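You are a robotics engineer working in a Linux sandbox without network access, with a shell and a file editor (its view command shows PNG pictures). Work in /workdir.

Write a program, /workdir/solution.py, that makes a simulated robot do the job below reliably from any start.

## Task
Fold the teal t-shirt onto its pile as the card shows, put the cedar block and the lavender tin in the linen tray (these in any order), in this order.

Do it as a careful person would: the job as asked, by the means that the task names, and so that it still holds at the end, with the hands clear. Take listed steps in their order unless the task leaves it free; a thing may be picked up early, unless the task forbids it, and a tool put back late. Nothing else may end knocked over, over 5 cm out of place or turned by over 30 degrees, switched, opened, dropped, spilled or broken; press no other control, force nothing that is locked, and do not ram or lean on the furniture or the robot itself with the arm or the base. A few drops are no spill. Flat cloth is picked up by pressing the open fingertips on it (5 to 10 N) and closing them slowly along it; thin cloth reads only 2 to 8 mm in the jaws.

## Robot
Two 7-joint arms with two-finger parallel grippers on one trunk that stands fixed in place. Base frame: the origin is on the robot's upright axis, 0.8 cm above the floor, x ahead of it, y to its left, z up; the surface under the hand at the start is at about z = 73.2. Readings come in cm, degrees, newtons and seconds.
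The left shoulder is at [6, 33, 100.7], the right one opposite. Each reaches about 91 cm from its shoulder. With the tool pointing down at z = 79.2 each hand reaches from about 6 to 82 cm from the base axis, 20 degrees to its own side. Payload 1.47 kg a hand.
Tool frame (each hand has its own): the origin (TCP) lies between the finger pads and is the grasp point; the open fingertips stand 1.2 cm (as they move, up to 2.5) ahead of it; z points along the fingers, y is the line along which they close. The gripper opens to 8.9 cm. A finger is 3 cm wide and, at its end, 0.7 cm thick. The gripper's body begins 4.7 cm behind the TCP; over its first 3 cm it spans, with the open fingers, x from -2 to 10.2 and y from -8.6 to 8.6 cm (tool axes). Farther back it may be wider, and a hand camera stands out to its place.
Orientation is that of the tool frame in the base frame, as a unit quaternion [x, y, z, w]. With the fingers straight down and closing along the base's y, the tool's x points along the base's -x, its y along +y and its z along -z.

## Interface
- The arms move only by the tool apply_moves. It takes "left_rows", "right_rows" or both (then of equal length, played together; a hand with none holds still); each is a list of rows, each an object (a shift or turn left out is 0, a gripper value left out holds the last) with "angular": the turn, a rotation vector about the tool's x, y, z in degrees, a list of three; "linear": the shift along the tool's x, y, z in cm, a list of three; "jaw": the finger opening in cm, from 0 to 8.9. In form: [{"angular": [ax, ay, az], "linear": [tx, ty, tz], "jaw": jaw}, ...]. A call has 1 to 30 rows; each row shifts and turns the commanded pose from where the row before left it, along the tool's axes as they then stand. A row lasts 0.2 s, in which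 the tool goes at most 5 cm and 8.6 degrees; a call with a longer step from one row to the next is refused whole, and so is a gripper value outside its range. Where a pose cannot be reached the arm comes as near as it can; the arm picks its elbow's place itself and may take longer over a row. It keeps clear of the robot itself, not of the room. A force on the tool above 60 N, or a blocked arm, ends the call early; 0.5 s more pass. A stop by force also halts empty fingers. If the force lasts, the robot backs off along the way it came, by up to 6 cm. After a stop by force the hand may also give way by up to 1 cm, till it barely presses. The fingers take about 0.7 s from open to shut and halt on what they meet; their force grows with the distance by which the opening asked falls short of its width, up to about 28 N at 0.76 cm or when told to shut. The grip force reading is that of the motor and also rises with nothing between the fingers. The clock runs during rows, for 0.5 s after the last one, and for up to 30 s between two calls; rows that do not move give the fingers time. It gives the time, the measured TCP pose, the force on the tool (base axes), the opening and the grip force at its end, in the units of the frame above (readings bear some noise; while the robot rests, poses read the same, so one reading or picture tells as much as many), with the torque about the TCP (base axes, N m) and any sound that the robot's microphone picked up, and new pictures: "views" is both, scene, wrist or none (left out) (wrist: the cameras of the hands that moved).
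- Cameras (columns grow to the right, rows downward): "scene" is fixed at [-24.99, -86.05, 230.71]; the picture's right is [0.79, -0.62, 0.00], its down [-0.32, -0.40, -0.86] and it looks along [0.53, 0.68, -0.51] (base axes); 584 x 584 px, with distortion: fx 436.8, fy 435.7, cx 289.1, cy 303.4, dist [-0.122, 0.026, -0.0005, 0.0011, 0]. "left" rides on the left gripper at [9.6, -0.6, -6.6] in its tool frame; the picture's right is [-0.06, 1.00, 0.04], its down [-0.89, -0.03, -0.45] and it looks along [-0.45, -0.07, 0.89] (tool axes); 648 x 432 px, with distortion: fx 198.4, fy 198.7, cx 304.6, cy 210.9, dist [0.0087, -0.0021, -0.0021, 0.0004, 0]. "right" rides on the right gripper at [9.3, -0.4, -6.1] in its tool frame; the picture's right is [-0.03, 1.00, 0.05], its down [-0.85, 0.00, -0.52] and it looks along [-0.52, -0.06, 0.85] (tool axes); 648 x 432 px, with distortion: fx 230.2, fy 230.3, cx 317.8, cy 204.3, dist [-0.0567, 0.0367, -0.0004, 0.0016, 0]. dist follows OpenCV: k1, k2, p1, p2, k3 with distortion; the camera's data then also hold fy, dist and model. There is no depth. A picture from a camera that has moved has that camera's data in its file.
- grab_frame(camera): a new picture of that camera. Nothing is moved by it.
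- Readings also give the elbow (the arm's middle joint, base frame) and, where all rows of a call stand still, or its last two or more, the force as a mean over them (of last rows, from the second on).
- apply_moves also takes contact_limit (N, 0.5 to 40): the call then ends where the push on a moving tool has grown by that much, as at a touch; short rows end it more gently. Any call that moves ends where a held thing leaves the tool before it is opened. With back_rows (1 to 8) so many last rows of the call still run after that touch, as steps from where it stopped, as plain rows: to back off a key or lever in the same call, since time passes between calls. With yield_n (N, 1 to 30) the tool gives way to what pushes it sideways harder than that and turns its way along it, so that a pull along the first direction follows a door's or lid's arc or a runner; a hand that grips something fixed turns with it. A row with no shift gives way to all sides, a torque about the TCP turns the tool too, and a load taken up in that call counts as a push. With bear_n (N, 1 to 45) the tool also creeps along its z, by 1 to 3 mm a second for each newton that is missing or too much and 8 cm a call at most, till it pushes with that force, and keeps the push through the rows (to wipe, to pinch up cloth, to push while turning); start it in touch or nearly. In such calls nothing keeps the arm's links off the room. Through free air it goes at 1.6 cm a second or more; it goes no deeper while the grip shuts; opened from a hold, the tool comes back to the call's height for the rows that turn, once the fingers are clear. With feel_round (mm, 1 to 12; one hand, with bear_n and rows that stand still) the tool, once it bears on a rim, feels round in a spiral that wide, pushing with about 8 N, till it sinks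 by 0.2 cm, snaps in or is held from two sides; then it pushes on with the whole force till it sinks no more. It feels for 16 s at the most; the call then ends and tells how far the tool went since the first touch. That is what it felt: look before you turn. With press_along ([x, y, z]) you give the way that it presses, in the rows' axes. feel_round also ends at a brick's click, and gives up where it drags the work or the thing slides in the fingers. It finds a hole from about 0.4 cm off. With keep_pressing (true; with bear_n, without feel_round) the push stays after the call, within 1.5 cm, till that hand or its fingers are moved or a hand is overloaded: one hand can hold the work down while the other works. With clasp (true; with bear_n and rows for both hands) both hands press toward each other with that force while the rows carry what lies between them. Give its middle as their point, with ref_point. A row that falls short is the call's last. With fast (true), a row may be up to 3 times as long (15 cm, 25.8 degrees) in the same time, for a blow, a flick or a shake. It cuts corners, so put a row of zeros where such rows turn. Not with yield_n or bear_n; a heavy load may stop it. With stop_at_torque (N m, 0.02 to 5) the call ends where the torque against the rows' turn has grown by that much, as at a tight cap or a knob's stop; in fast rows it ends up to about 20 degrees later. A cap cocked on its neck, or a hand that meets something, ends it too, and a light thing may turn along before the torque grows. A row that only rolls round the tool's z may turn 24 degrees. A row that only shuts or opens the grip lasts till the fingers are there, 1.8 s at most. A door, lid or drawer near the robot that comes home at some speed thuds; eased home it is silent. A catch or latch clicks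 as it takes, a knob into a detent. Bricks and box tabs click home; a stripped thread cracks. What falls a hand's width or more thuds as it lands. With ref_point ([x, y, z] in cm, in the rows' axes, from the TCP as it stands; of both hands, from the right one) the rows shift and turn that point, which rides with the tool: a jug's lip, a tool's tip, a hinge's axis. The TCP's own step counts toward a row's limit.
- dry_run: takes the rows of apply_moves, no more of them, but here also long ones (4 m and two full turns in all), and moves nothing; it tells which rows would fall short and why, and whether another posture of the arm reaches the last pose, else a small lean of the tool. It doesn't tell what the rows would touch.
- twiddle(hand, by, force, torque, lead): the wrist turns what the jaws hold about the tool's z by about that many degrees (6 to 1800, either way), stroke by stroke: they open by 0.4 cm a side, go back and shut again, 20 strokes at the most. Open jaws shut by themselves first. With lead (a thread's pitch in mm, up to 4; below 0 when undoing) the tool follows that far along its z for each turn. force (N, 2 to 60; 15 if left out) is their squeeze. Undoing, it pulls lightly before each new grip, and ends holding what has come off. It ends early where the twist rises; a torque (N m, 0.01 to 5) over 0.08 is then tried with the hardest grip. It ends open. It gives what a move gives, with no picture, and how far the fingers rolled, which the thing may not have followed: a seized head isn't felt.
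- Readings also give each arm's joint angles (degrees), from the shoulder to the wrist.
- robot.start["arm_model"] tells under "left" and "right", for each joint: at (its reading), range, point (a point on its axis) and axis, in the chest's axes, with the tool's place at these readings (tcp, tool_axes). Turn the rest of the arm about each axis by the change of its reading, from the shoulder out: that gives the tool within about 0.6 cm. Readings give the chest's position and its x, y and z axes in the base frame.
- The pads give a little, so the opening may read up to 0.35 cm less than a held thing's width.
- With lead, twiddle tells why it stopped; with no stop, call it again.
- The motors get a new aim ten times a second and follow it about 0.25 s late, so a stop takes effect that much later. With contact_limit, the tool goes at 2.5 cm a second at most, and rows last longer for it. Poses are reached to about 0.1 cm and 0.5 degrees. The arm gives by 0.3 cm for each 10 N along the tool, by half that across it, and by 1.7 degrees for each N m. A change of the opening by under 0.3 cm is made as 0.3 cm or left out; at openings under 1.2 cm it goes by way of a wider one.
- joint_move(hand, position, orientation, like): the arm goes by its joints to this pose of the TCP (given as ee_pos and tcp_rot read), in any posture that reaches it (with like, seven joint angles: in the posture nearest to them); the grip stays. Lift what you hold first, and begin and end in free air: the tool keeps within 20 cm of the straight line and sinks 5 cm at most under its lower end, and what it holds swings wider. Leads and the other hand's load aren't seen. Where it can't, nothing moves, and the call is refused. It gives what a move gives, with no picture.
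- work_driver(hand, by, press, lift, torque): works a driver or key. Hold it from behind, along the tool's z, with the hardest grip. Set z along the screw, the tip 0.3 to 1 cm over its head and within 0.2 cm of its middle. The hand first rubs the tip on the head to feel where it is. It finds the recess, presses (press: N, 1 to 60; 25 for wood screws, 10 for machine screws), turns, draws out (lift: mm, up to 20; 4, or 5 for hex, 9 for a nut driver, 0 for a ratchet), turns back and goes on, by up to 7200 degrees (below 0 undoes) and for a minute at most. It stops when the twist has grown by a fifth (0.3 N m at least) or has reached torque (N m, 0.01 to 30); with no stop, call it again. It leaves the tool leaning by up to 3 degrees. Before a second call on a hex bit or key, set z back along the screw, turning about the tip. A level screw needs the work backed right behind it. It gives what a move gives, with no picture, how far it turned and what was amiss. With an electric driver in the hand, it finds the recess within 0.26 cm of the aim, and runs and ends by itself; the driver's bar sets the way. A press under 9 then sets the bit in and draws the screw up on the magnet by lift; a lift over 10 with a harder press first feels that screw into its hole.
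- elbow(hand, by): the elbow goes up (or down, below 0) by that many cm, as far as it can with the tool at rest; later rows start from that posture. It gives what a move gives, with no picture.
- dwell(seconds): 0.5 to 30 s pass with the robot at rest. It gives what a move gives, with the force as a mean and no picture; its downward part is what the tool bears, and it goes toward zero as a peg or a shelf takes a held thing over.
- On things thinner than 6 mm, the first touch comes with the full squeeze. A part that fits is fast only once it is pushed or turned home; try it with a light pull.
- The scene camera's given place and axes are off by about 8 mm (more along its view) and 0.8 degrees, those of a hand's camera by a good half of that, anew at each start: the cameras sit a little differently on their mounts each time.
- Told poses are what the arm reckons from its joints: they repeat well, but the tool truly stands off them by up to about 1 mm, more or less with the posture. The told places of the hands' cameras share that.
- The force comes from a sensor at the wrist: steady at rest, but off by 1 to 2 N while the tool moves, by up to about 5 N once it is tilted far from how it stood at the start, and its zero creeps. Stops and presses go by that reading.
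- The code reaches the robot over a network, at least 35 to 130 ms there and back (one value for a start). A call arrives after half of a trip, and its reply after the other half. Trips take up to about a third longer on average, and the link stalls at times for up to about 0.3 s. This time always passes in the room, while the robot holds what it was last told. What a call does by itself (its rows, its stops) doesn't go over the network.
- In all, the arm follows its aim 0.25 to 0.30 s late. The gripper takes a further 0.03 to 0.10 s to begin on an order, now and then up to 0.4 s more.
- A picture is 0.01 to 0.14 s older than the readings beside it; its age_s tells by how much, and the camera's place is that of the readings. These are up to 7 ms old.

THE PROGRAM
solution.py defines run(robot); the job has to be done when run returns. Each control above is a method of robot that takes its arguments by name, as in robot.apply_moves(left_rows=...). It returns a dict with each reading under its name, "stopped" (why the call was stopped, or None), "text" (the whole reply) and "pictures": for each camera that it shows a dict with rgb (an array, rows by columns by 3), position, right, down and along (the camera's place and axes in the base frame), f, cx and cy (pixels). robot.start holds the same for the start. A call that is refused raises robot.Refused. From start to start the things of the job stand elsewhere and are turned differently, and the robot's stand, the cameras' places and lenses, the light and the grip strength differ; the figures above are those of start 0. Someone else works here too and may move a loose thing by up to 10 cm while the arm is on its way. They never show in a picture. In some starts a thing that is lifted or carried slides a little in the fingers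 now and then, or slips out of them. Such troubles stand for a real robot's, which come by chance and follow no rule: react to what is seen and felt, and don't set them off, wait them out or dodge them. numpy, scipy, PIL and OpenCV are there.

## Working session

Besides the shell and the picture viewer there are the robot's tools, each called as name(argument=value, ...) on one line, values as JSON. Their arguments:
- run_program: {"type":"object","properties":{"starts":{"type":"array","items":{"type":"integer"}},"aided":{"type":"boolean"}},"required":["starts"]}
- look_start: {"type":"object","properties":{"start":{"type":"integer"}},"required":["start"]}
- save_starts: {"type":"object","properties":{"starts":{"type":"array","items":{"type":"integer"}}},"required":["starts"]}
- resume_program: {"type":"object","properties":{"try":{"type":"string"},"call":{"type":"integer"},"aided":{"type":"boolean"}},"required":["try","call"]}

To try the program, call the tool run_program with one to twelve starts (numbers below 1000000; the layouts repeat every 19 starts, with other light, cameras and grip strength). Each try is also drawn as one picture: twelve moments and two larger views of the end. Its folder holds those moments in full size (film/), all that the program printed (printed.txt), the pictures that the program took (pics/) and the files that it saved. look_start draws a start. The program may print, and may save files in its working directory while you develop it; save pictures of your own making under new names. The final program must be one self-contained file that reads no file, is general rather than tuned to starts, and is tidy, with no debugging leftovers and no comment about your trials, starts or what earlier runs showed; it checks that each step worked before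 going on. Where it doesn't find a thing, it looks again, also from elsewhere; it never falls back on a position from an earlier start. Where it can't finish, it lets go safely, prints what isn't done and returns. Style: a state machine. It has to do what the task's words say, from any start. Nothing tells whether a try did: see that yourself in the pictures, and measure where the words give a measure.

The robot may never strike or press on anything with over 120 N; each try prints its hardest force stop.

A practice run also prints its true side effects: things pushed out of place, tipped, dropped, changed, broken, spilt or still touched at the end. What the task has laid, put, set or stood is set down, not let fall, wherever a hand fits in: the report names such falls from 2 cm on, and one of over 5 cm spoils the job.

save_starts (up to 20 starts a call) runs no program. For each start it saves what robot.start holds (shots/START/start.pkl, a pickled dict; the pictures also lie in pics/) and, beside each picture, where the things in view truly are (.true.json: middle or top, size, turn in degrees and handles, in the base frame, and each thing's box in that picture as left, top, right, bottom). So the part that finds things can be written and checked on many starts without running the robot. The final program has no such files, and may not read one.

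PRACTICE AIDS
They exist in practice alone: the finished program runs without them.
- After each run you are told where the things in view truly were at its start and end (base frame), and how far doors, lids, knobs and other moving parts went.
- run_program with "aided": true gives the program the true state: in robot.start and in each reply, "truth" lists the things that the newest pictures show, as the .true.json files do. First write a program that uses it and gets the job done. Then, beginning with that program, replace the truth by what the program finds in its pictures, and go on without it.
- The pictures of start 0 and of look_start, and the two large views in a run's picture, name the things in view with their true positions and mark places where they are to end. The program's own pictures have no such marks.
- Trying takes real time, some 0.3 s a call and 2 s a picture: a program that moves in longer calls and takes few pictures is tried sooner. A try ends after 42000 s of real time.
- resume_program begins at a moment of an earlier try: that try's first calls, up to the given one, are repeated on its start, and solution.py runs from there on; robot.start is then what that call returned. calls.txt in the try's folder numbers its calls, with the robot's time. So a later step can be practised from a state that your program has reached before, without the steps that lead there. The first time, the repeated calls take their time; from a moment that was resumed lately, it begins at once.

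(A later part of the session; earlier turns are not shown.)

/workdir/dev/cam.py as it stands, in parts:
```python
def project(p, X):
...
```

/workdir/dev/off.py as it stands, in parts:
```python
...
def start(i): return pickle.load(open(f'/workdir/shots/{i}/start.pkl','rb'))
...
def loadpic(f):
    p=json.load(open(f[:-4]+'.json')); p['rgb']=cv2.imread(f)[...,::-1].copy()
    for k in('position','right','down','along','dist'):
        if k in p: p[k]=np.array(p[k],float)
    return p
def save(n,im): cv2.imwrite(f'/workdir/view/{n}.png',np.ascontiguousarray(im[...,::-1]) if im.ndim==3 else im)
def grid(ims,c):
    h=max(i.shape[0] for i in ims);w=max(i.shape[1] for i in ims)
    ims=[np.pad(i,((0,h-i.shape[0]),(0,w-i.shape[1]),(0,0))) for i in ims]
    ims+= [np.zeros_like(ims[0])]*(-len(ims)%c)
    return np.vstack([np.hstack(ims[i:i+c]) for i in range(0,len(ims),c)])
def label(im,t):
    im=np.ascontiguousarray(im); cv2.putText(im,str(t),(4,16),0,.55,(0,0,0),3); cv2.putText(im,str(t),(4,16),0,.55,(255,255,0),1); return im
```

View /workdir/view/a.png

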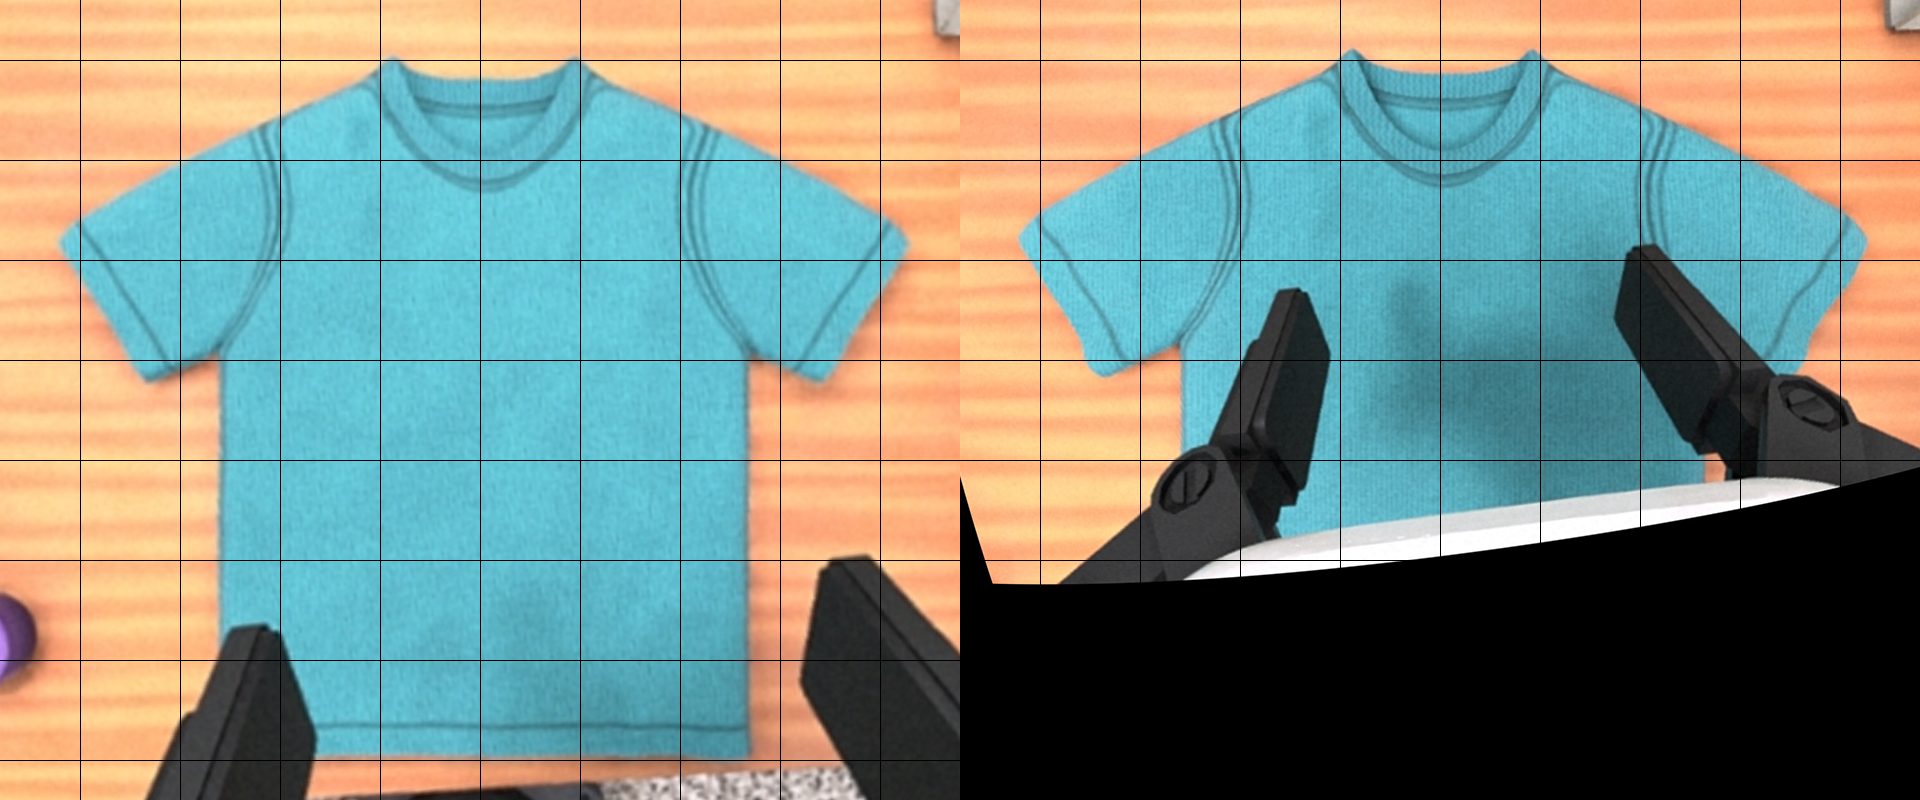

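```bash
cd /workdir/dev && cat > mo.py <<'EOF'
import numpy as np, cv2, time, pickle, os
from scipy.spatial.transform import Rotation as Rot
START=int(os.getcwd().split('start')[-1].split('_')[0]) if 'start' in os.getcwd() else -1
HANDS=('left','right'); SIDE={'left':1,'right':-1}
UP=np.array([0,0,1.])
def rot(axis,a): return Rot.from_euler(axis,a,degrees=True).as_matrix()
def aim(yaw,tilt,roll=0.):
    return rot('z',yaw)@rot('y',-tilt)@np.diag([1.,-1,-1])@rot('z',roll)
def unit(a): a=np.radians(a); return np.array([np.cos(a),np.sin(a)])
def angle(v): return float(np.degrees(np.arctan2(v[1],v[0])))
def wrap(a,p=360.): return (a+p/2)%p-p/2
def at(xy,z): return np.array([xy[0],xy[1],z],float)
def tipoff(R): return R@np.array([-1.45*np.clip(R[2,0]/.4,-1,1),0,2.5])
def shoulder(h): return np.array([6.,33*SIDE[h],100.7])
def stretch(h,p,R):
    d=p-tipoff(R)-24.7*R[:,2]-shoulder(h); a=d@R[:,2]
    return float(np.hypot(a,np.sqrt(max(d@d-a*a,0))-7.6))
def radial(h,p): return angle(np.asarray(p)[:2]-shoulder(h)[:2])
def lean(h,p,yaw,lo=0,hi=60):
    ts=np.arange(lo,hi+1,2.5); s=np.array([stretch(h,p,aim(yaw,t)) for t in ts])
    ok=np.flatnonzero(s<=max(61,s.min()+.5)); 
    if s[ok[0]]>63.5: print('far',h,np.round(p),round(s[ok[0]],1))
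    return float(ts[ok[0]])
class Bot:
    def __init__(s,robot):
        s.r=robot; s.last=robot.start; s.t0=time.time(); s.jaw={h:8.9 for h in HANDS}; s.truth=robot.start.get('truth',[])
    def tcp(s,h): return np.array(s.last[h+'_ee_pos'],float), Rot.from_quat(s.last[h+'_tcp_rot']).as_matrix()
    def pose(s,h): p,R=s.tcp(h); return p+tipoff(R),R
    def go(s,*legs,tag='',**kw):
        hs=[h for h in HANDS if any(h in l for l in legs)]
        cur={h:(*s.pose(h),s.jaw[h]) for h in hs}; track={h:[cur[h]] for h in hs}
        for l in legs:
            n=l.get('rows',1); T={}
            for h in hs:
                p,R,j=cur[h]; q,Q,k=(list(l.get(h,()))+[None]*3)[:3]
                q=p if q is None else np.asarray(q,float); Q=R if Q is None else Q; k=j if k is None else k
                rv=Rot.from_matrix(R.T@Q).as_rotvec(); a=np.linalg.norm(rv)
                n=max(n,int(np.ceil((np.linalg.norm(q-p)+5*a)/l.get('step',4.8))),int(np.ceil(np.degrees(a)/8.4)))
                T[h]=(p,R,j,q,rv,k); cur[h]=(q,Q,k)
            for h,(p,R,j,q,rv,k) in T.items():
                track[h]+=[(p+(q-p)*i/n,R@Rot.from_rotvec(rv*i/n).as_matrix(),j+(k-j)*i/n if l.get('ramp') else k) for i in range(1,n+1)]
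        rows={}
        for h in hs:
            rows[h]=[]
            for (p,R,j),(q,Q,k) in zip(track[h],track[h][1:]):
                r={'linear':(R.T@(q-tipoff(Q)-p+tipoff(R))).tolist(),'angular':Rot.from_matrix(R.T@Q).as_rotvec(degrees=True).tolist()}
                if k!=j: r['jaw']=float(k)
                rows[h].append(r)
            s.jaw[h]=cur[h][2]
        n=len(rows[hs[0]]); t=s.last['time_s']
        for i in range(0,n,30):
            s.last=s.r.apply_moves(**{h+'_rows':rows[h][i:i+30] for h in hs},**kw)
            s.note()
            if s.last['stopped']: print('STOP',s.last['stopped']); break
        s.show(f"{tag} n{n} dt{s.last['time_s']-t:.1f}")
    def note(s):
        for l in s.last['text'].split('\n'):
            if not l.startswith(('time_s','left_','right_','chest','left joints','right joints','pictures')): print('   !',l[:200])
    def show(s,tag=''):
        L=s.last
        print(tag,'t',L['time_s'],f'real {time.time()-s.t0:.0f}',*[f"| {h[0]} {s.pose(h)[0].round(1).tolist()} F{L[h+'_force']} {L[h+'_finger_gap']}/{L[h+'_grasp_force']}" for h in HANDS])
    def jm(s,h,p,R,like=(20,20,0,100,0,50,0)):
        s.last=s.r.joint_move(hand=h,position=(p-tipoff(R)).tolist(),orientation=Rot.from_matrix(R).as_quat().tolist(),like=list(like))
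    def pics(s,*cs):
        out=[]
        for c in cs:
            r=s.r.grab_frame(camera=c); out.append(r['pictures'][c])
            if any('teal' in o['name'] for o in r.get('truth',[])): s.truth=r['truth']
        o=s.shirt()
        if o: print('  shirt',o['own_corners'],'neck',o['neck'],'top',o['top_z'],o['lies_open'],o['corners'])
        return out
    def shirt(s):
        for o in s.truth:
            if 'teal' in o['name']: return o
    def pinch(s,G,z,f=6,opening=2.8,thick=.5):
        """G: hand -> (xy, R, out): out is the direction of the moving finger, or None"""
        st={h:at(np.asarray(xy)+(0 if o is None else np.asarray(o)*(opening-.4)/2),z) for h,(xy,R,o) in G.items()}
        s.go({h:(st[h]+(thick+3)*UP,G[h][1],opening) for h in G},{**{h:(st[h]+thick*UP,) for h in G},'rows':2},tag='down')
        d=np.mean([G[h][1].T@-UP for h in G],0); d/=np.linalg.norm(d)
        s.go({**{h:() for h in G},'rows':2},{**{h:(at(G[h][0],s.pose(h)[0][2])+.01,None,0) for h in G},'rows':4,'ramp':True},bear_n=f,press_along=d.tolist(),tag='pinch')
EOF
cat > e4.py <<'EOF'
def frame(b):
    c=np.array(b.shirt()['own_corners'])[:,:2]; O=(c[0]+c[1])/2; ex=(c[1]-c[0]); ex/=np.linalg.norm(ex); ey=np.array([-ex[1],ex[0]])
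    if ey@(np.array(b.shirt()['centre'][:2])-O)<0: ex,ey=-ex,-ey
    return O,ex,ey
def grip(h,xy,z,closing,lo=0):
    r=radial(h,xy)-SIDE[h]*10; yaw=r+wrap(closing+90-r,180)
    return aim(yaw,lean(h,at(xy,z),yaw,lo))
def fold(b,z,J,rest=1.0,thick=.5,opening=2.8,high=.85):
    """J: hand -> (from, to, R0, R1)"""
    def outv(R,d):
        y=R[:2,1]; k=y@d/np.linalg.norm(d)
        return y*np.sign(k) if abs(k)>.4 else None
    b.pinch({h:(a,R0,outv(R0,a-c)) for h,(a,c,R0,R1) in J.items()},z,thick=thick,opening=opening)
    legs=[]
    n=max(8,int(max(np.linalg.norm(a-c) for a,c,_,_ in J.values())/2.5))
    for t in np.linspace(0,1,n+1)[1:]:
        l={}
        for h,(a,c,R0,R1) in J.items():
            k=(1-np.cos(np.pi*t))/2; r=np.linalg.norm(c-a)/2
            l[h]=(at(a+(c-a)*k,z+.5+(rest-.2)*k+high*r*np.sin(np.pi*t)),R0@Rot.from_rotvec(Rot.from_matrix(R0.T@R1).as_rotvec()*k).as_matrix())
        legs.append(l)
    b.go(*legs,tag='arc',views='wrist')
    l1={'rows':3,'ramp':True};l2={'rows':2};l3={}
    for h,(a,c,R0,R1) in J.items():
        o=outv(R1,c-a); d=(c-a)/np.linalg.norm(c-a); p=c+(0 if o is None else o*1.2)
        l1[h]=(at(p,z+rest),None,opening); l2[h]=(at(p+2*d,z+rest+.3),); l3[h]=(at(p+2.5*d,z+rest+5),)
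    b.go(l1,l2,l3,tag='rel')
def look(b,z,c):
    b.go({'left':(at(c+[-12,30],z+20),aim(-20,30),8.9),'right':(at(c+[-8,0],z+14),aim(0,29),8.9)},tag='look'); b.pics('right')
def run(robot):
    b=Bot(robot); print(time.ctime()); z=74.2
    b.jm('left',np.array([52,20,100.]),aim(-10,20)); b.jm('right',np.array([52,-25,100.]),aim(10,20))
    O,ex,ey=frame(b); P=lambda u,v:O+u*ex+v*ey; U=angle(ex)
    def job(h,a,c,c0,c1,lo=0): return (a,c,grip(h,a,z,c0,lo),grip(h,c,z,c1,lo))
    if START==11:
        fold(b,z,{'right':job('right',P(18.9,25),P(-3.3,25),U,U),'left':job('left',P(11.6,1.3),P(4,1.3),U-35,U-35,35)}); look(b,z,P(0,17))
        b.go({'right':(at(P(8,0),z+12),aim(30,35))})
        fold(b,z,{'left':job('left',P(-18.9,25),P(3,25),U,U-15),'right':job('right',P(-11.6,1.3),P(-4,1.3),U+20,U+20,30)},rest=1.3); look(b,z,P(0,17))
    if START==30:
        b.go({'left':([45,30,100],)})
        fold(b,z,{'right':job('right',P(18.9,25),P(-3.3,25),U,U)}); look(b,z,P(0,17))
        fold(b,z,{'right':job('right',P(11.6,1.3),P(4,1.0),U,U)}); look(b,z,P(0,17))
        fold(b,z,{'right':job('right',P(-11.6,1.3),P(-4,1.0),U,U)}); look(b,z,P(0,17))
        b.go({'right':([55,-38,95],)})
        fold(b,z,{'left':job('left',P(-18.9,25),P(3,25),U,U-15)},rest=1.3); look(b,z,P(0,17))
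    if START in(49,68,87):
        u,v=(12,30.3) if START!=87 else (12,1.2)
        L=aim(-25,40);R=aim(15,40)
        b.pinch({'left':(P(-u,v),L,None),'right':(P(u,v),R,None)},z,opening=2.5)
        w=u-1.1
        def hold(c,hgt,a,lo=40):
            l={}
            for h in HANDS:
                p=at(np.array(c)+SIDE[h]*w*unit(90+a),z+hgt); yaw=radial(h,p)-SIDE[h]*10
                l[h]=(p,aim(yaw,lean(h,p,yaw,lo,80)))
            return l
        if START==49:
            b.go(hold(P(0,22),20,-7),hold([66,-9],36,-7),hold([66,-7],36,40),hold([67,-1],35,83),hold([67.5,3],30,83),tag='up',views='both'); b.pics('scene')
            b.go({**hold([64,-27],1.2,83),'step':3.5},tag='lay',views='both')
        else:
            b.go(hold(P(0,15),20,-7),hold([74,-9],39,-7),hold([79,-11],31 if START==68 else 35,-7),tag='up',views='both'); b.pics('scene')
            b.go({**hold([52,-7.5],1.2,-7),'step':3.5},tag='lay',views='both')
        b.go({**{h:(b.pose(h)[0]+.1*UP,None,3) for h in HANDS},'rows':3},{h:(b.pose(h)[0]+6*UP,) for h in HANDS},tag='rel')
        look(b,z,np.array([66.,-12]))
    print(time.ctime()); print(' '*2500)
EOF
cat mo.py e4.py > ../solution.py
```

```text
(no output)
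```

run_program(starts=[11,30,49,68,87], aided=true)

```text
start 11: the program ran to its end; ended at 34 s after 15 calls; force stops 0; side effects: none; picture: runs/007_start11/film.png
truly, at the start (base frame, cm): teal baby t-shirt middle [69.1, -11.4, 74.5], its own corners (two of the hem, then the upper outer ends) [[52.7, 4.2, 74.4], [49.4, -22.5, 74.7], [75.3, -33.3, 74.5], [80.4, 8.2, 74.5]], the middle of its top edge [85.1, -13.4, 74.4], 100% lying open; cedar block middle [61.3, 29.3, 75.2], turned -73.0 degrees; linen tray top [64.4, -53.7, 74.6], turned -98.0 degrees; lavender tin middle [59.9, 15.2, 75.3], turned 0.0 degrees
truly, at the end (base frame, cm): teal baby t-shirt middle [69.1, -9.9, 74.9], its own corners (two of the hem, then the upper outer ends) [[52.3, -1.5, 75.5], [52.6, -9.1, 75.7], [78.1, -5.8, 75.4], [75.6, -14.1, 76.0]], the middle of its top edge [84.8, -13.2, 74.4], 55% lying open; cedar block middle [61.3, 29.3, 75.2], turned -73.0 degrees; linen tray top [64.4, -53.7, 74.6], turned -98.0 degrees; lavender tin middle [59.9, 15.2, 75.3], turned 0.0 degrees; folded baby t-shirt middle [59.7, -53.6, 77.6], turned -97.0 degrees; folded baby t-shirt middle [60.4, -53.0, 75.6], turned -100.0 degrees
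truly, parts that move: brown carton back bottom flap turns from 90 (shut) to 0 (open) degrees: 0 at the start, 0 to 0 on the way, 0 at the end; brown carton back wall turns from 90 (shut) to 0 (open) degrees: 178 at the start, 178 to 178 on the way, 178 at the end; brown carton back top flap turns from 90 (shut) to 0 (open) degrees: 0 at the start, 0 to 0 on the way, 0 at the end; brown carton front bottom flap turns from 90 (shut) to 0 (open) degrees: 0 at the start, 0 to 0 on the way, 0 at the end; brown carton left bottom flap turns from 90 (shut) to 0 (open) degrees: 0 at the start, 0 to 0 on the way, 0 at the end

start 30: the program ran to its end; ended at 56 s after 28 calls; force stops 0; side effects: none; picture: runs/007_start30/film.png
truly, at the start (base frame, cm): teal baby t-shirt middle [69.1, -11.4, 74.5], its own corners (two of the hem, then the upper outer ends) [[52.7, 4.2, 74.4], [49.4, -22.5, 74.7], [75.3, -33.3, 74.5], [80.4, 8.2, 74.5]], the middle of its top edge [85.1, -13.4, 74.4], 100% lying open; cedar block middle [61.3, 29.3, 75.2], turned -73.0 degrees; linen tray top [64.4, -53.7, 74.6], turned -98.0 degrees; lavender tin middle [59.9, 15.2, 75.3], turned 0.0 degrees
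truly, at the end (base frame, cm): teal baby t-shirt middle [69.5, -10.6, 74.9], its own corners (two of the hem, then the upper outer ends) [[52.0, -2.6, 75.0], [55.1, -20.6, 74.6], [78.8, -6.1, 75.6], [77.0, -16.0, 76.3]], the middle of its top edge [85.0, -13.2, 74.4], 55% lying open; cedar block middle [61.3, 29.3, 75.2], turned -73.0 degrees; linen tray top [64.4, -53.7, 74.6], turned -98.0 degrees; lavender tin middle [59.9, 15.2, 75.3], turned 0.0 degrees; folded baby t-shirt middle [59.7, -53.6, 77.6], turned -97.0 degrees; folded baby t-shirt middle [60.4, -53.0, 75.6], turned -100.0 degrees
truly, parts that move: brown carton back top flap turns from 90 (shut) to 0 (open) degrees: 0 at the start, 0 to 0 on the way, 0 at the end; brown carton back wall turns from 90 (shut) to 0 (open) degrees: 178 at the start, 178 to 178 on the way, 178 at the end; brown carton left bottom flap turns from 90 (shut) to 0 (open) degrees: 0 at the start, 0 to 0 on the way, 0 at the end; brown carton front bottom flap turns from 90 (shut) to 0 (open) degrees: 0 at the start, 0 to 0 on the way, 0 at the end; brown carton back bottom flap turns from 90 (shut) to 0 (open) degrees: 0 at the start, 0 to 0 on the way, 0 at the end

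start 49: the program ran to its end; ended at 29 s after 10 calls; force stops 0; side effects: none; picture: runs/007_start49/film.png
truly, at the start (base frame, cm): teal baby t-shirt middle [69.1, -11.4, 74.5], its own corners (two of the hem, then the upper outer ends) [[52.7, 4.2, 74.4], [49.4, -22.5, 74.7], [75.3, -33.3, 74.5], [80.4, 8.2, 74.5]], the middle of its top edge [85.1, -13.4, 74.4], 100% lying open; cedar block middle [61.3, 29.3, 75.2], turned -73.0 degrees; linen tray top [64.4, -53.7, 74.6], turned -98.0 degrees; lavender tin middle [59.9, 15.2, 75.3], turned 0.0 degrees; folded baby t-shirt middle [59.7, -53.6, 77.6], turned -97.0 degrees; folded baby t-shirt middle [60.4, -53.0, 75.6], turned -100.0 degrees; linen tray middle [64.4, -53.7, 75.3], turned -98.0 degrees; folding card middle [88.2, -53.2, 85.9], turned -95.0 degrees
truly, at the end (base frame, cm): teal baby t-shirt middle [56.0, -4.5, 76.1], its own corners (two of the hem, then the upper outer ends) [[55.3, 9.6, 74.4], [53.2, -2.8, 74.4], [63.8, -1.0, 74.3], [59.2, -11.6, 75.3]], the middle of its top edge [62.5, -10.2, 74.4], 32% lying open; cedar block middle [61.3, 29.3, 75.2], turned -73.0 degrees; lavender tin middle [59.9, 15.2, 75.3], turned 0.0 degrees; folded baby t-shirt middle [59.7, -53.6, 77.6], turned -97.0 degrees; folded baby t-shirt middle [60.4, -53.0, 75.6], turned -100.0 degrees
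truly, parts that move: brown carton left wall turns from 90 (shut) to 0 (open) degrees: 2 at the start, 2 to 2 on the way, 2 at the end; brown carton back top flap turns from 90 (shut) to 0 (open) degrees: 0 at the start, 0 to 0 on the way, 0 at the end; brown carton left bottom flap turns from 90 (shut) to 0 (open) degrees: 0 at the start, 0 to 0 on the way, 0 at the end; brown carton back wall turns from 90 (shut) to 0 (open) degrees: 178 at the start, 178 to 178 on the way, 178 at the end

start 68: the program ran to its end; ended at 32 s after 10 calls; force stops 0; side effects: none; picture: runs/007_start68/film.png
truly, at the start (base frame, cm): teal baby t-shirt middle [69.1, -11.4, 74.5], its own corners (two of the hem, then the upper outer ends) [[52.7, 4.2, 74.4], [49.4, -22.5, 74.7], [75.3, -33.3, 74.5], [80.4, 8.2, 74.5]], the middle of its top edge [85.1, -13.4, 74.4], 100% lying open; cedar block middle [61.3, 29.3, 75.2], turned -73.0 degrees; linen tray top [64.4, -53.7, 74.6], turned -98.0 degrees; lavender tin middle [59.9, 15.2, 75.3], turned 0.0 degrees
truly, at the end (base frame, cm): teal baby t-shirt middle [69.1, 1.0, 75.7], its own corners (two of the hem, then the upper outer ends) [[80.6, 7.2, 74.4], [66.6, 2.0, 74.4], [82.5, -1.8, 75.1], [60.5, 4.7, 76.5]], the middle of its top edge [64.7, 6.3, 75.3], 43% lying open; cedar block middle [61.3, 29.3, 75.2], turned -73.0 degrees; linen tray top [64.4, -53.7, 74.6], turned -98.0 degrees; lavender tin middle [59.9, 15.2, 75.3], turned 0.0 degrees; folded baby t-shirt middle [59.7, -53.6, 77.6], turned -97.0 degrees; folded baby t-shirt middle [60.4, -53.0, 75.6], turned -100.0 degrees
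truly, parts that move: brown carton back top flap turns from 90 (shut) to 0 (open) degrees: 0 at the start, 0 to 0 on the way, 0 at the end; brown carton left bottom flap turns from 90 (shut) to 0 (open) degrees: 0 at the start, 0 to 0 on the way, 0 at the end; brown carton back wall turns from 90 (shut) to 0 (open) degrees: 178 at the start, 178 to 178 on the way, 178 at the end; brown carton back bottom flap turns from 90 (shut) to 0 (open) degrees: 0 at the start, 0 to 0 on the way, 0 at the end; brown carton front bottom flap turns from 90 (shut) to 0 (open) degrees: 0 at the start, 0 to 0 on the way, 0 at the end

start 87: the program ran to its end; ended at 34 s after 10 calls; force stops 0; side effects: none; picture: runs/007_start87/film.png
truly, at the start (base frame, cm): teal baby t-shirt middle [69.1, -11.4, 74.5], its own corners (two of the hem, then the upper outer ends) [[52.7, 4.2, 74.4], [49.4, -22.5, 74.7], [75.3, -33.3, 74.5], [80.4, 8.2, 74.5]], the middle of its top edge [85.1, -13.4, 74.4], 100% lying open; cedar block middle [61.3, 29.3, 75.2], turned -73.0 degrees; linen tray top [64.4, -53.7, 74.6], turned -98.0 degrees; lavender tin middle [59.9, 15.2, 75.3], turned 0.0 degrees
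truly, at the end (base frame, cm): teal baby t-shirt middle [65.7, -9.4, 75.0], its own corners (two of the hem, then the upper outer ends) [[52.1, 4.9, 75.2], [49.2, -20.2, 74.4], [68.3, -26.4, 74.3], [73.6, 7.1, 74.3]], the middle of its top edge [80.5, -11.5, 74.4], 88% lying open; cedar block middle [61.3, 29.3, 75.2], turned -73.0 degrees; lavender tin middle [59.9, 15.2, 75.3], turned 0.0 degrees; folded baby t-shirt middle [59.7, -53.6, 77.6], turned -97.0 degrees; folded baby t-shirt middle [60.4, -53.0, 75.6], turned -100.0 degrees
truly, parts that move: brown carton back bottom flap turns from 90 (shut) to 0 (open) degrees: 0 at the start, 0 to 0 on the way, 0 at the end; brown carton back wall turns from 90 (shut) to 0 (open) degrees: 178 at the start, 178 to 178 on the way, 178 at the end; brown carton left bottom flap turns from 90 (shut) to 0 (open) degrees: 0 at the start, 0 to 0 on the way, 0 at the end; brown carton front bottom flap turns from 90 (shut) to 0 (open) degrees: 0 at the start, 0 to 0 on the way, 0 at the end; brown carton back top flap turns from 90 (shut) to 0 (open) degrees: 0 at the start, 0 to 0 on the way, 0 at the end
```

```bash
cd /workdir/dev; cat > ms.py <<'EOF'
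from off import *
c=int(sys.argv[1]); sc=float(sys.argv[2]); ims=[]
for a in sys.argv[3:]:
    d,sel=a.split('/'); r,s=d.split('_'); d=f'/workdir/runs/{int(r):03d}_start{s}'
    f=[x for x in sorted(glob.glob(d+'/pics/*.png'),key=lambda x:(int(os.path.basename(x).split('_')[0]),x)) if '/000_' not in x]
    f=eval('f['+sel+']') if ':' in sel else [f[i] for i in eval('['+sel+']')]
    for x in f:
        im=cv2.imread(x)[...,::-1]
        if 'scene' in x:
            p=loadpic(x); u,v=project(p,[65,-8,88]); w=p['f']*55/np.linalg.norm(p['position']-[65,-8,88]); k=324/w
            im=cv2.warpAffine(im,np.array([[k,0,324-k*u],[0,k,216-k*v]]),(648,432),flags=cv2.INTER_CUBIC)
        ims.append(label(cv2.resize(im,None,fx=sc,fy=sc,interpolation=cv2.INTER_AREA if sc<1 else cv2.INTER_CUBIC),s+':'+os.path.basename(x)[:-4]))
save('a',grid(ims,c))
EOF
for s in 11 49 68 87; do echo == $s; grep -v '^ *$' ../runs/007_start$s/printed.txt | grep -v shirt | cut -c1-200; done; grep -v '^ *$' ../runs/007_start30/printed.txt | egrep 'pinch|arc|Jan' | sed 's/| l[^|]*//' ; python3 ms.py 4 .75 7_11/2,3,4,5 7_30/1,3,5,7 7_87/2,4,5,7 7_49/0,1 7_68/0,1
```

```text
== 11
Mon Jan  4 11:33:53 2027
down n13 dt3.2 t 10.7 real 8 | l [50.1, -21.8, 74.8] F[0.1, 0.0, 0.4] 2.81/0.1 | r [73.4, -32.1, 74.7] F[0.4, 0.4, -0.1] 2.81/0.1
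pinch n6 dt1.8 t 12.5 real 21 | l [51.1, -21.1, 74.4] F[-0.9, -0.9, 4.9] 0.24/26.3 | r [73.4, -31.1, 74.4] F[-0.5, -1.6, 5.9] 0.24/25.8
arc n8 dt2.4 t 14.9 real 41 | l [51.9, -13.1, 75.2] F[0.2, 0.1, 0.5] 0.24/26.0 | r [76.0, -8.8, 74.9] F[0.6, -0.1, 0.5] 0.24/25.9
rel n6 dt1.8 t 16.7 real 53 | l [52.8, -9.9, 80.1] F[0.0, 0.1, 0.2] 2.83/0.1 | r [76.6, -5.3, 80.0] F[0.1, -0.7, -1.7] 2.81/0.0
look n8 dt3.0 t 19.7 real 56 | l [56.0, 18.7, 94.3] F[-0.1, 0.0, 0.0] 8.88/0.0 | r [59.9, -11.2, 88.3] F[0.1, -0.4, -0.7] 8.83/0.0
 n4 dt1.7 t 21.4 real 58 | l [56.0, 18.7, 94.3] F[0.2, 0.0, 0.1] 8.88/0.0 | r [50.0, -17.1, 86.3] F[-0.1, -0.7, -0.4] 8.83/0.1
down n9 dt3.2 t 24.6 real 64 | l [78.3, 7.7, 74.7] F[0.2, -0.1, 0.0] 2.81/0.1 | r [53.4, 3.4, 74.6] F[0.0, -0.2, -0.5] 2.76/0.1
pinch n6 dt1.9 t 26.5 real 75 | l [78.3, 6.6, 74.3] F[0.4, 0.6, 4.2] 0.2/26.1 | r [53.9, 2.4, 74.4] F[-0.9, 0.3, 5.1] 0.0/20.9
   ! left hand out of reach, approached as far as the arm can: row 7 (row 7: the arm would meet the other arm; short by 1.5 cm and 2.0 degrees)
arc n9 dt2.8 t 29.3 real 94 | l [76.1, -10.6, 82.4] F[0.2, 0.0, -0.2] 0.16/25.7 | r [52.9, -4.4, 77.6] F[0.1, -0.2, -0.2] 0.0/20.4
   ! left hand out of reach, approached as far as the arm can: row 1 (row 1: the arm would meet the other arm; short by 3.0 cm and 0.0 degrees)
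rel n6 dt2.2 t 31.5 real 101 | l [76.0, -10.7, 82.5] F[0.3, -0.3, 0.0] 0.96/0.0 | r [53.0, -5.2, 76.9] F[0.0, -0.2, -0.5] 1.0/0.0
look n9 dt2.5 t 34.0 real 102 | l [55.9, 18.8, 94.2] F[0.2, 0.0, 0.1] 8.83/0.0 | r [59.9, -11.2, 88.3] F[0.0, -0.2, -0.5] 8.88/0.0
Mon Jan  4 11:35:36 2027
== 49
Mon Jan  4 11:33:54 2027
down n12 dt3.0 t 9.9 real 8 | l [82.6, -0.8, 74.7] F[0.5, -0.3, 0.7] 2.48/0.0 | r [79.8, -24.7, 74.9] F[0.0, 0.3, -0.1] 2.48/0.0
pinch n6 dt7.0 t 16.9 real 50 | l [82.7, -1.2, 74.5] F[-1.2, -1.8, 6.3] 0.15/28.0 | r [79.8, -24.6, 74.4] F[1.4, 1.8, 4.8] 0.0/22.5
up n18 dt5.0 t 21.9 real 78 | l [56.8, 4.4, 103.8] F[0.3, -0.5, 0.0] 0.15/27.6 | r [78.4, 1.4, 103.7] F[0.2, 0.1, 0.0] 0.0/22.9
   ! left hand out of reach, approached as far as the arm can: row 10 (row 10: the arm would meet the other arm; short by 2.4 cm and 1.0 degrees)
lay n13 dt2.7 t 24.6 real 95 | l [54.3, -17.0, 83.4] F[-0.4, 0.0, 0.5] 0.15/28.1 | r [75.6, -21.4, 82.0] F[-0.2, 0.0, -0.5] 0.0/23.0
rel n5 dt2.0 t 26.6 real 101 | l [54.3, -16.9, 89.5] F[-0.1, -0.8, 0.5] 2.95/0.0 | r [75.6, -21.4, 87.9] F[0.0, 0.5, -0.4] 3.0/0.1
look n9 dt2.5 t 29.1 real 102 | l [53.9, 18.0, 94.4] F[0.1, -0.5, 0.4] 8.83/0.1 | r [58.1, -12.2, 88.2] F[0.5, -0.4, -0.5] 8.88/0.1
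Mon Jan  4 11:35:37 2027
== 68
Mon Jan  4 11:33:55 2027
   ! head pan, tilt: [-11.7, 45.0]
down n12 dt3.1 t 9.9 real 8 | l [82.6, -1.0, 74.8] F[-0.2, -0.1, -0.7] 2.48/0.1 | r [79.7, -24.7, 74.7] F[-0.5, -0.2, 0.0] 2.48/0.1
   ! head pan, tilt: [-11.7, 45.0]
pinch n6 dt7.2 t 17.1 real 50 | l [82.7, -1.3, 74.4] F[-0.3, -2.9, 5.1] 0.12/27.6 | r [79.8, -24.5, 74.3] F[-0.5, 2.6, 5.1] 0.0/22.5
   ! head pan, tilt: [-11.7, 45.0]
up n14 dt4.1 t 21.2 real 72 | l [80.6, -0.0, 104.6] F[-0.3, -0.2, -0.7] 0.09/28.2 | r [77.7, -21.9, 104.7] F[-0.4, 0.1, -0.5] 0.0/23.0
   ! head pan, tilt: [-11.7, 45.0]
lay n12 dt3.9 t 25.1 real 94 | l [53.4, 3.2, 75.3] F[-0.2, -0.3, 0.2] 0.09/28.0 | r [50.7, -18.2, 75.4] F[-0.1, 0.1, -0.3] 0.0/22.3
   ! head pan, tilt: [-11.7, 45.0]
rel n5 dt2.0 t 27.1 real 106 | l [53.4, 3.2, 81.3] F[-0.5, -0.3, 0.1] 3.01/0.0 | r [50.7, -18.3, 81.3] F[-0.3, 0.3, 0.1] 3.01/0.1
   ! head pan, tilt: [-11.7, 45.0]
look n5 dt4.4 t 31.5 real 110 | l [54.0, 18.0, 94.3] F[-0.3, -0.4, 0.0] 8.87/0.1 | r [58.0, -12.0, 88.3] F[0.3, 0.4, -0.1] 8.83/0.0
Mon Jan  4 11:35:46 2027
== 87
Mon Jan  4 11:33:55 2027
down n9 dt2.5 t 9.8 real 8 | l [53.7, 2.5, 74.8] F[-0.4, -0.2, 0.2] 2.48/0.1 | r [50.8, -21.3, 74.7] F[0.0, 0.1, 0.2] 2.48/0.1
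pinch n6 dt11.8 t 21.6 real 87 | l [53.8, 2.3, 74.4] F[-0.2, -2.1, 5.9] 0.48/3.4 | r [50.9, -21.1, 74.4] F[0.1, 0.3, 6.7] 0.24/22.9
up n13 dt4.3 t 25.9 real 120 | l [80.5, -0.0, 108.5] F[-0.2, -0.4, 0.6] 0.41/2.5 | r [77.8, -21.9, 108.6] F[0.4, 0.1, 0.1] 0.24/23.1
lay n13 dt3.5 t 29.4 real 143 | l [53.3, 3.2, 75.5] F[-0.1, -0.8, -0.1] 0.41/2.5 | r [50.6, -18.4, 75.4] F[0.2, 0.2, 0.2] 0.2/22.3
rel n5 dt2.2 t 31.6 real 157 | l [53.3, 3.2, 81.5] F[-0.5, -0.5, 0.5] 2.99/0.1 | r [50.6, -18.4, 81.5] F[0.1, 0.1, 0.4] 2.99/0.0
look n5 dt2.8 t 34.4 real 159 | l [54.0, 17.8, 94.2] F[-0.3, -0.1, 0.1] 8.87/0.0 | r [58.0, -12.0, 88.3] F[0.3, 0.5, 0.3] 8.87/0.1
Mon Jan  4 11:36:34 2027
Mon Jan  4 11:33:54 2027
pinch n6 dt1.8 t 13.5 real 22 | r [73.7, -31.0, 74.4] F[-0.9, -0.9, 5.1] 0.23/27.3
arc n8 dt2.3 t 15.8 real 45 | r [76.2, -8.9, 75.0] F[-0.2, 0.2, 0.7] 0.23/28.7
pinch n6 dt1.8 t 24.9 real 61 | r [51.1, -20.9, 74.1] F[-0.8, -1.7, 3.6] 0.0/22.8
arc n8 dt3.0 t 27.9 real 64 | r [51.4, -13.2, 75.4] F[0.2, -0.1, 0.2] 0.0/22.8
pinch n6 dt1.9 t 35.2 real 83 | r [53.9, 2.5, 74.4] F[0.6, 0.9, 4.6] 0.0/22.1
arc n8 dt2.2 t 37.4 real 90 | r [52.4, -5.5, 75.2] F[0.1, 0.4, 0.3] 0.0/20.9
pinch n6 dt1.8 t 46.9 real 115 | r [55.0, -38.0, 95.1] F[-0.6, -0.3, 0.4] 8.89/0.0
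arc n9 dt2.7 t 49.6 real 135 | r [55.0, -38.0, 95.1] F[-0.6, -0.4, 0.4] 8.89/0.0
Mon Jan  4 11:36:27 2027
```

View /workdir/view/a.png

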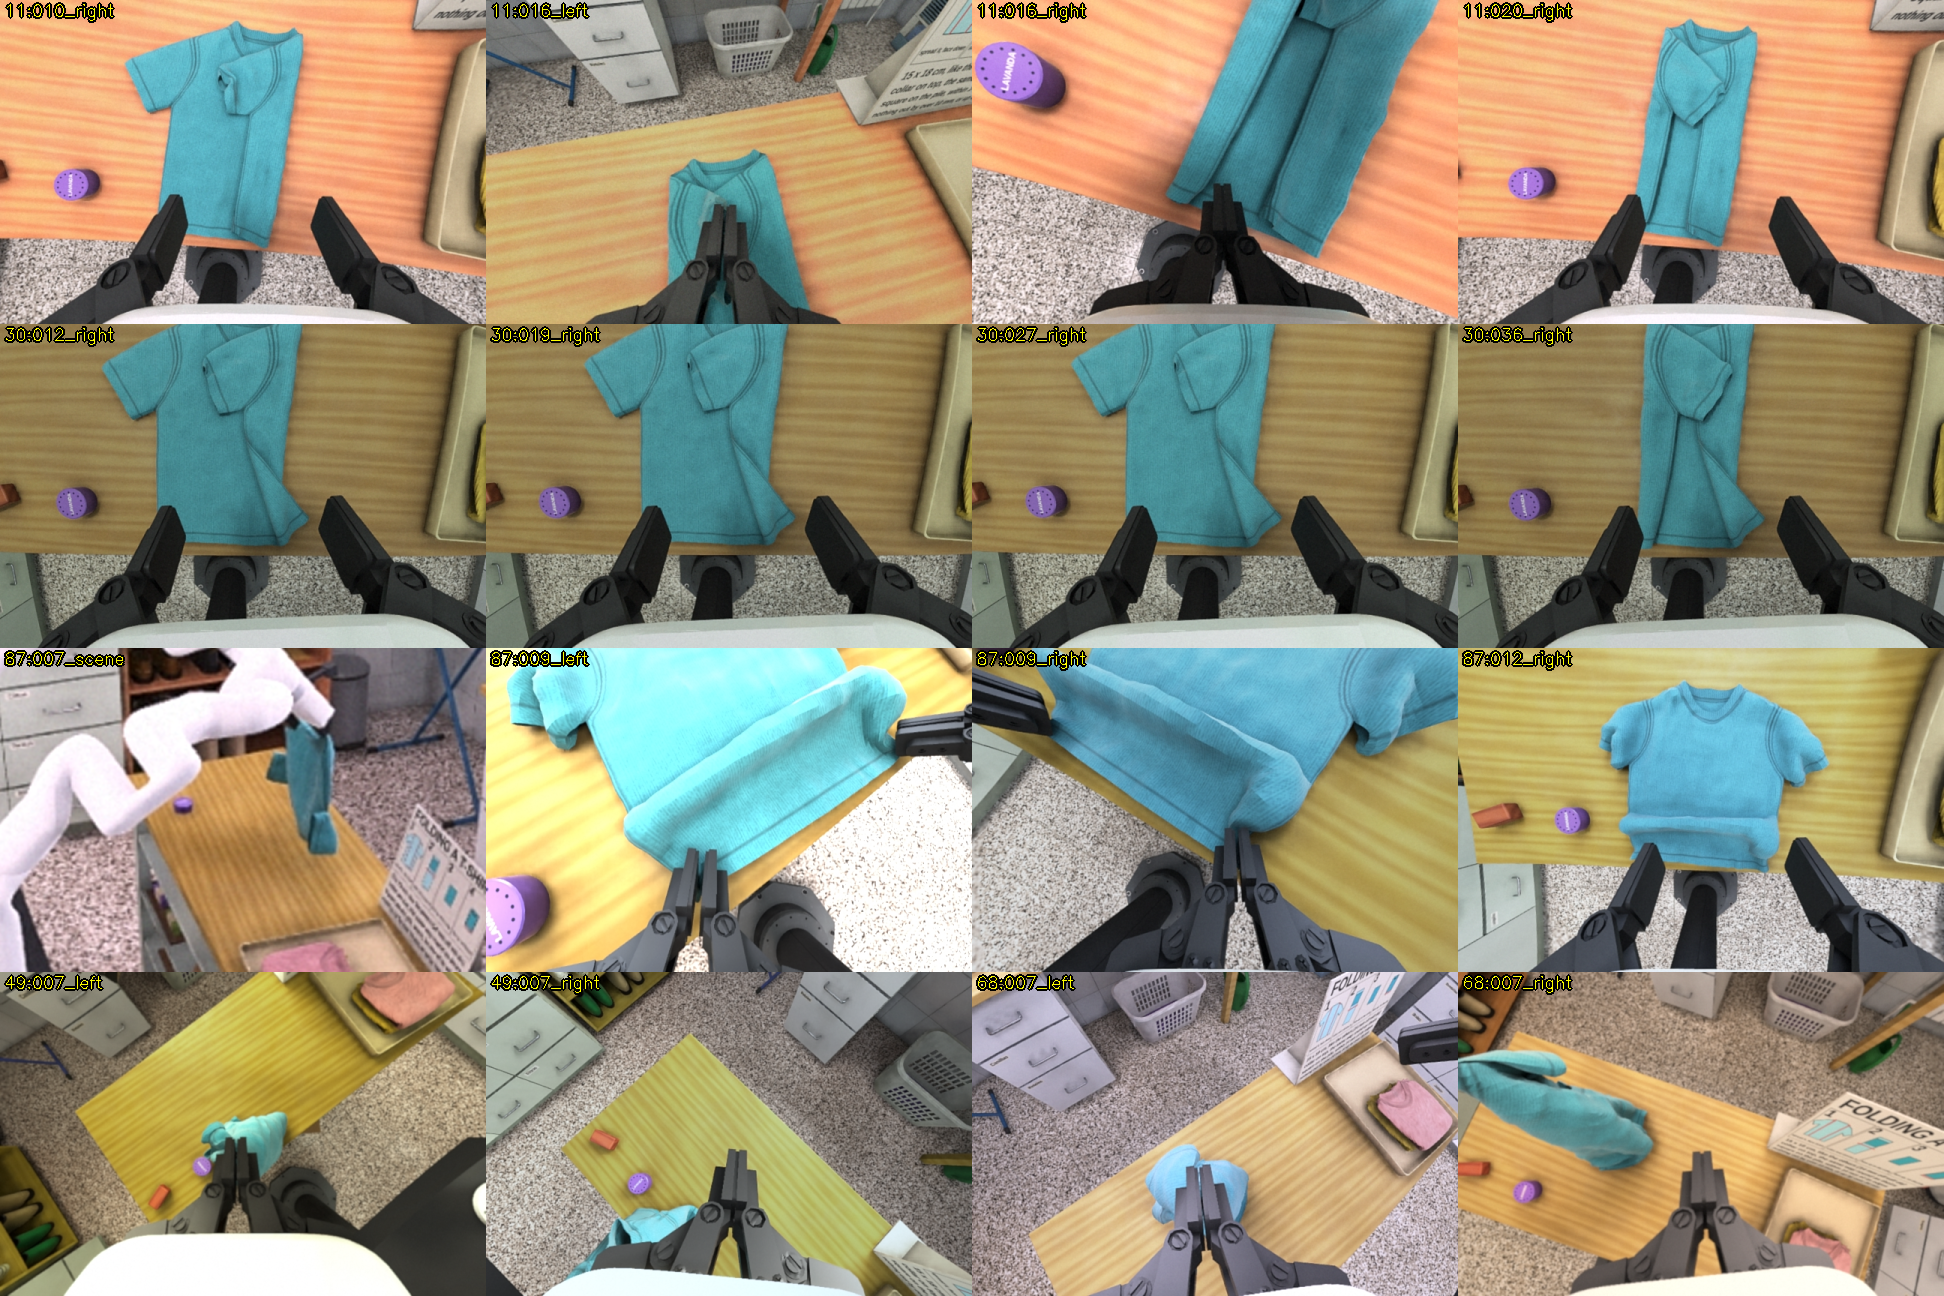

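```bash
cd /workdir/dev
cat > e5.py <<'EOF'
def cam(p,yaw,tilt):
    R=aim(yaw,tilt); return np.array(p,float)-R@np.array([9.5,0,-6.4])+tipoff(R),R
def run(robot):
    b=Bot(robot)
    b.jm('left',*cam([54,22,122],0,34)); b.jm('right',*cam([54,-22,122],0,34))
    T=[]
    for c in HANDS: T+=robot.grab_frame(camera=c)['truth']
    pickle.dump(T,open('truth.pkl','wb'))
    g=lambda n:max([np.array(o['centre']) for o in T if o['name']==n and 'centre' in o],key=lambda c:c[2])
    tin,pile,blk=g('lavender tin'),g('folded baby t-shirt'),g('cedar block')
    log=[]
    def v(l,r,j=None):
        b.go({'left':(*l,j),'right':(*r,j)},{'left':(),'right':(),'rows':2},views='wrist'); log.append({k:v for k,v in b.last.items()})
    m=(tin+blk)/2
    v(cam([54,22,122],0,34),cam([54,-22,122],0,34))
    v(cam([m[0],m[1],100],0,29),cam([pile[0]+2,pile[1],104],0,29))
    v(cam([m[0],m[1]+5,102],-60,35),cam([pile[0]+2,pile[1]-5,106],60,35),0)
    pickle.dump(log,open('log.pkl','wb'))
    print(' '*2500)
EOF
cat mo.py e5.py > ../solution.py
```

```text
(no output)
```

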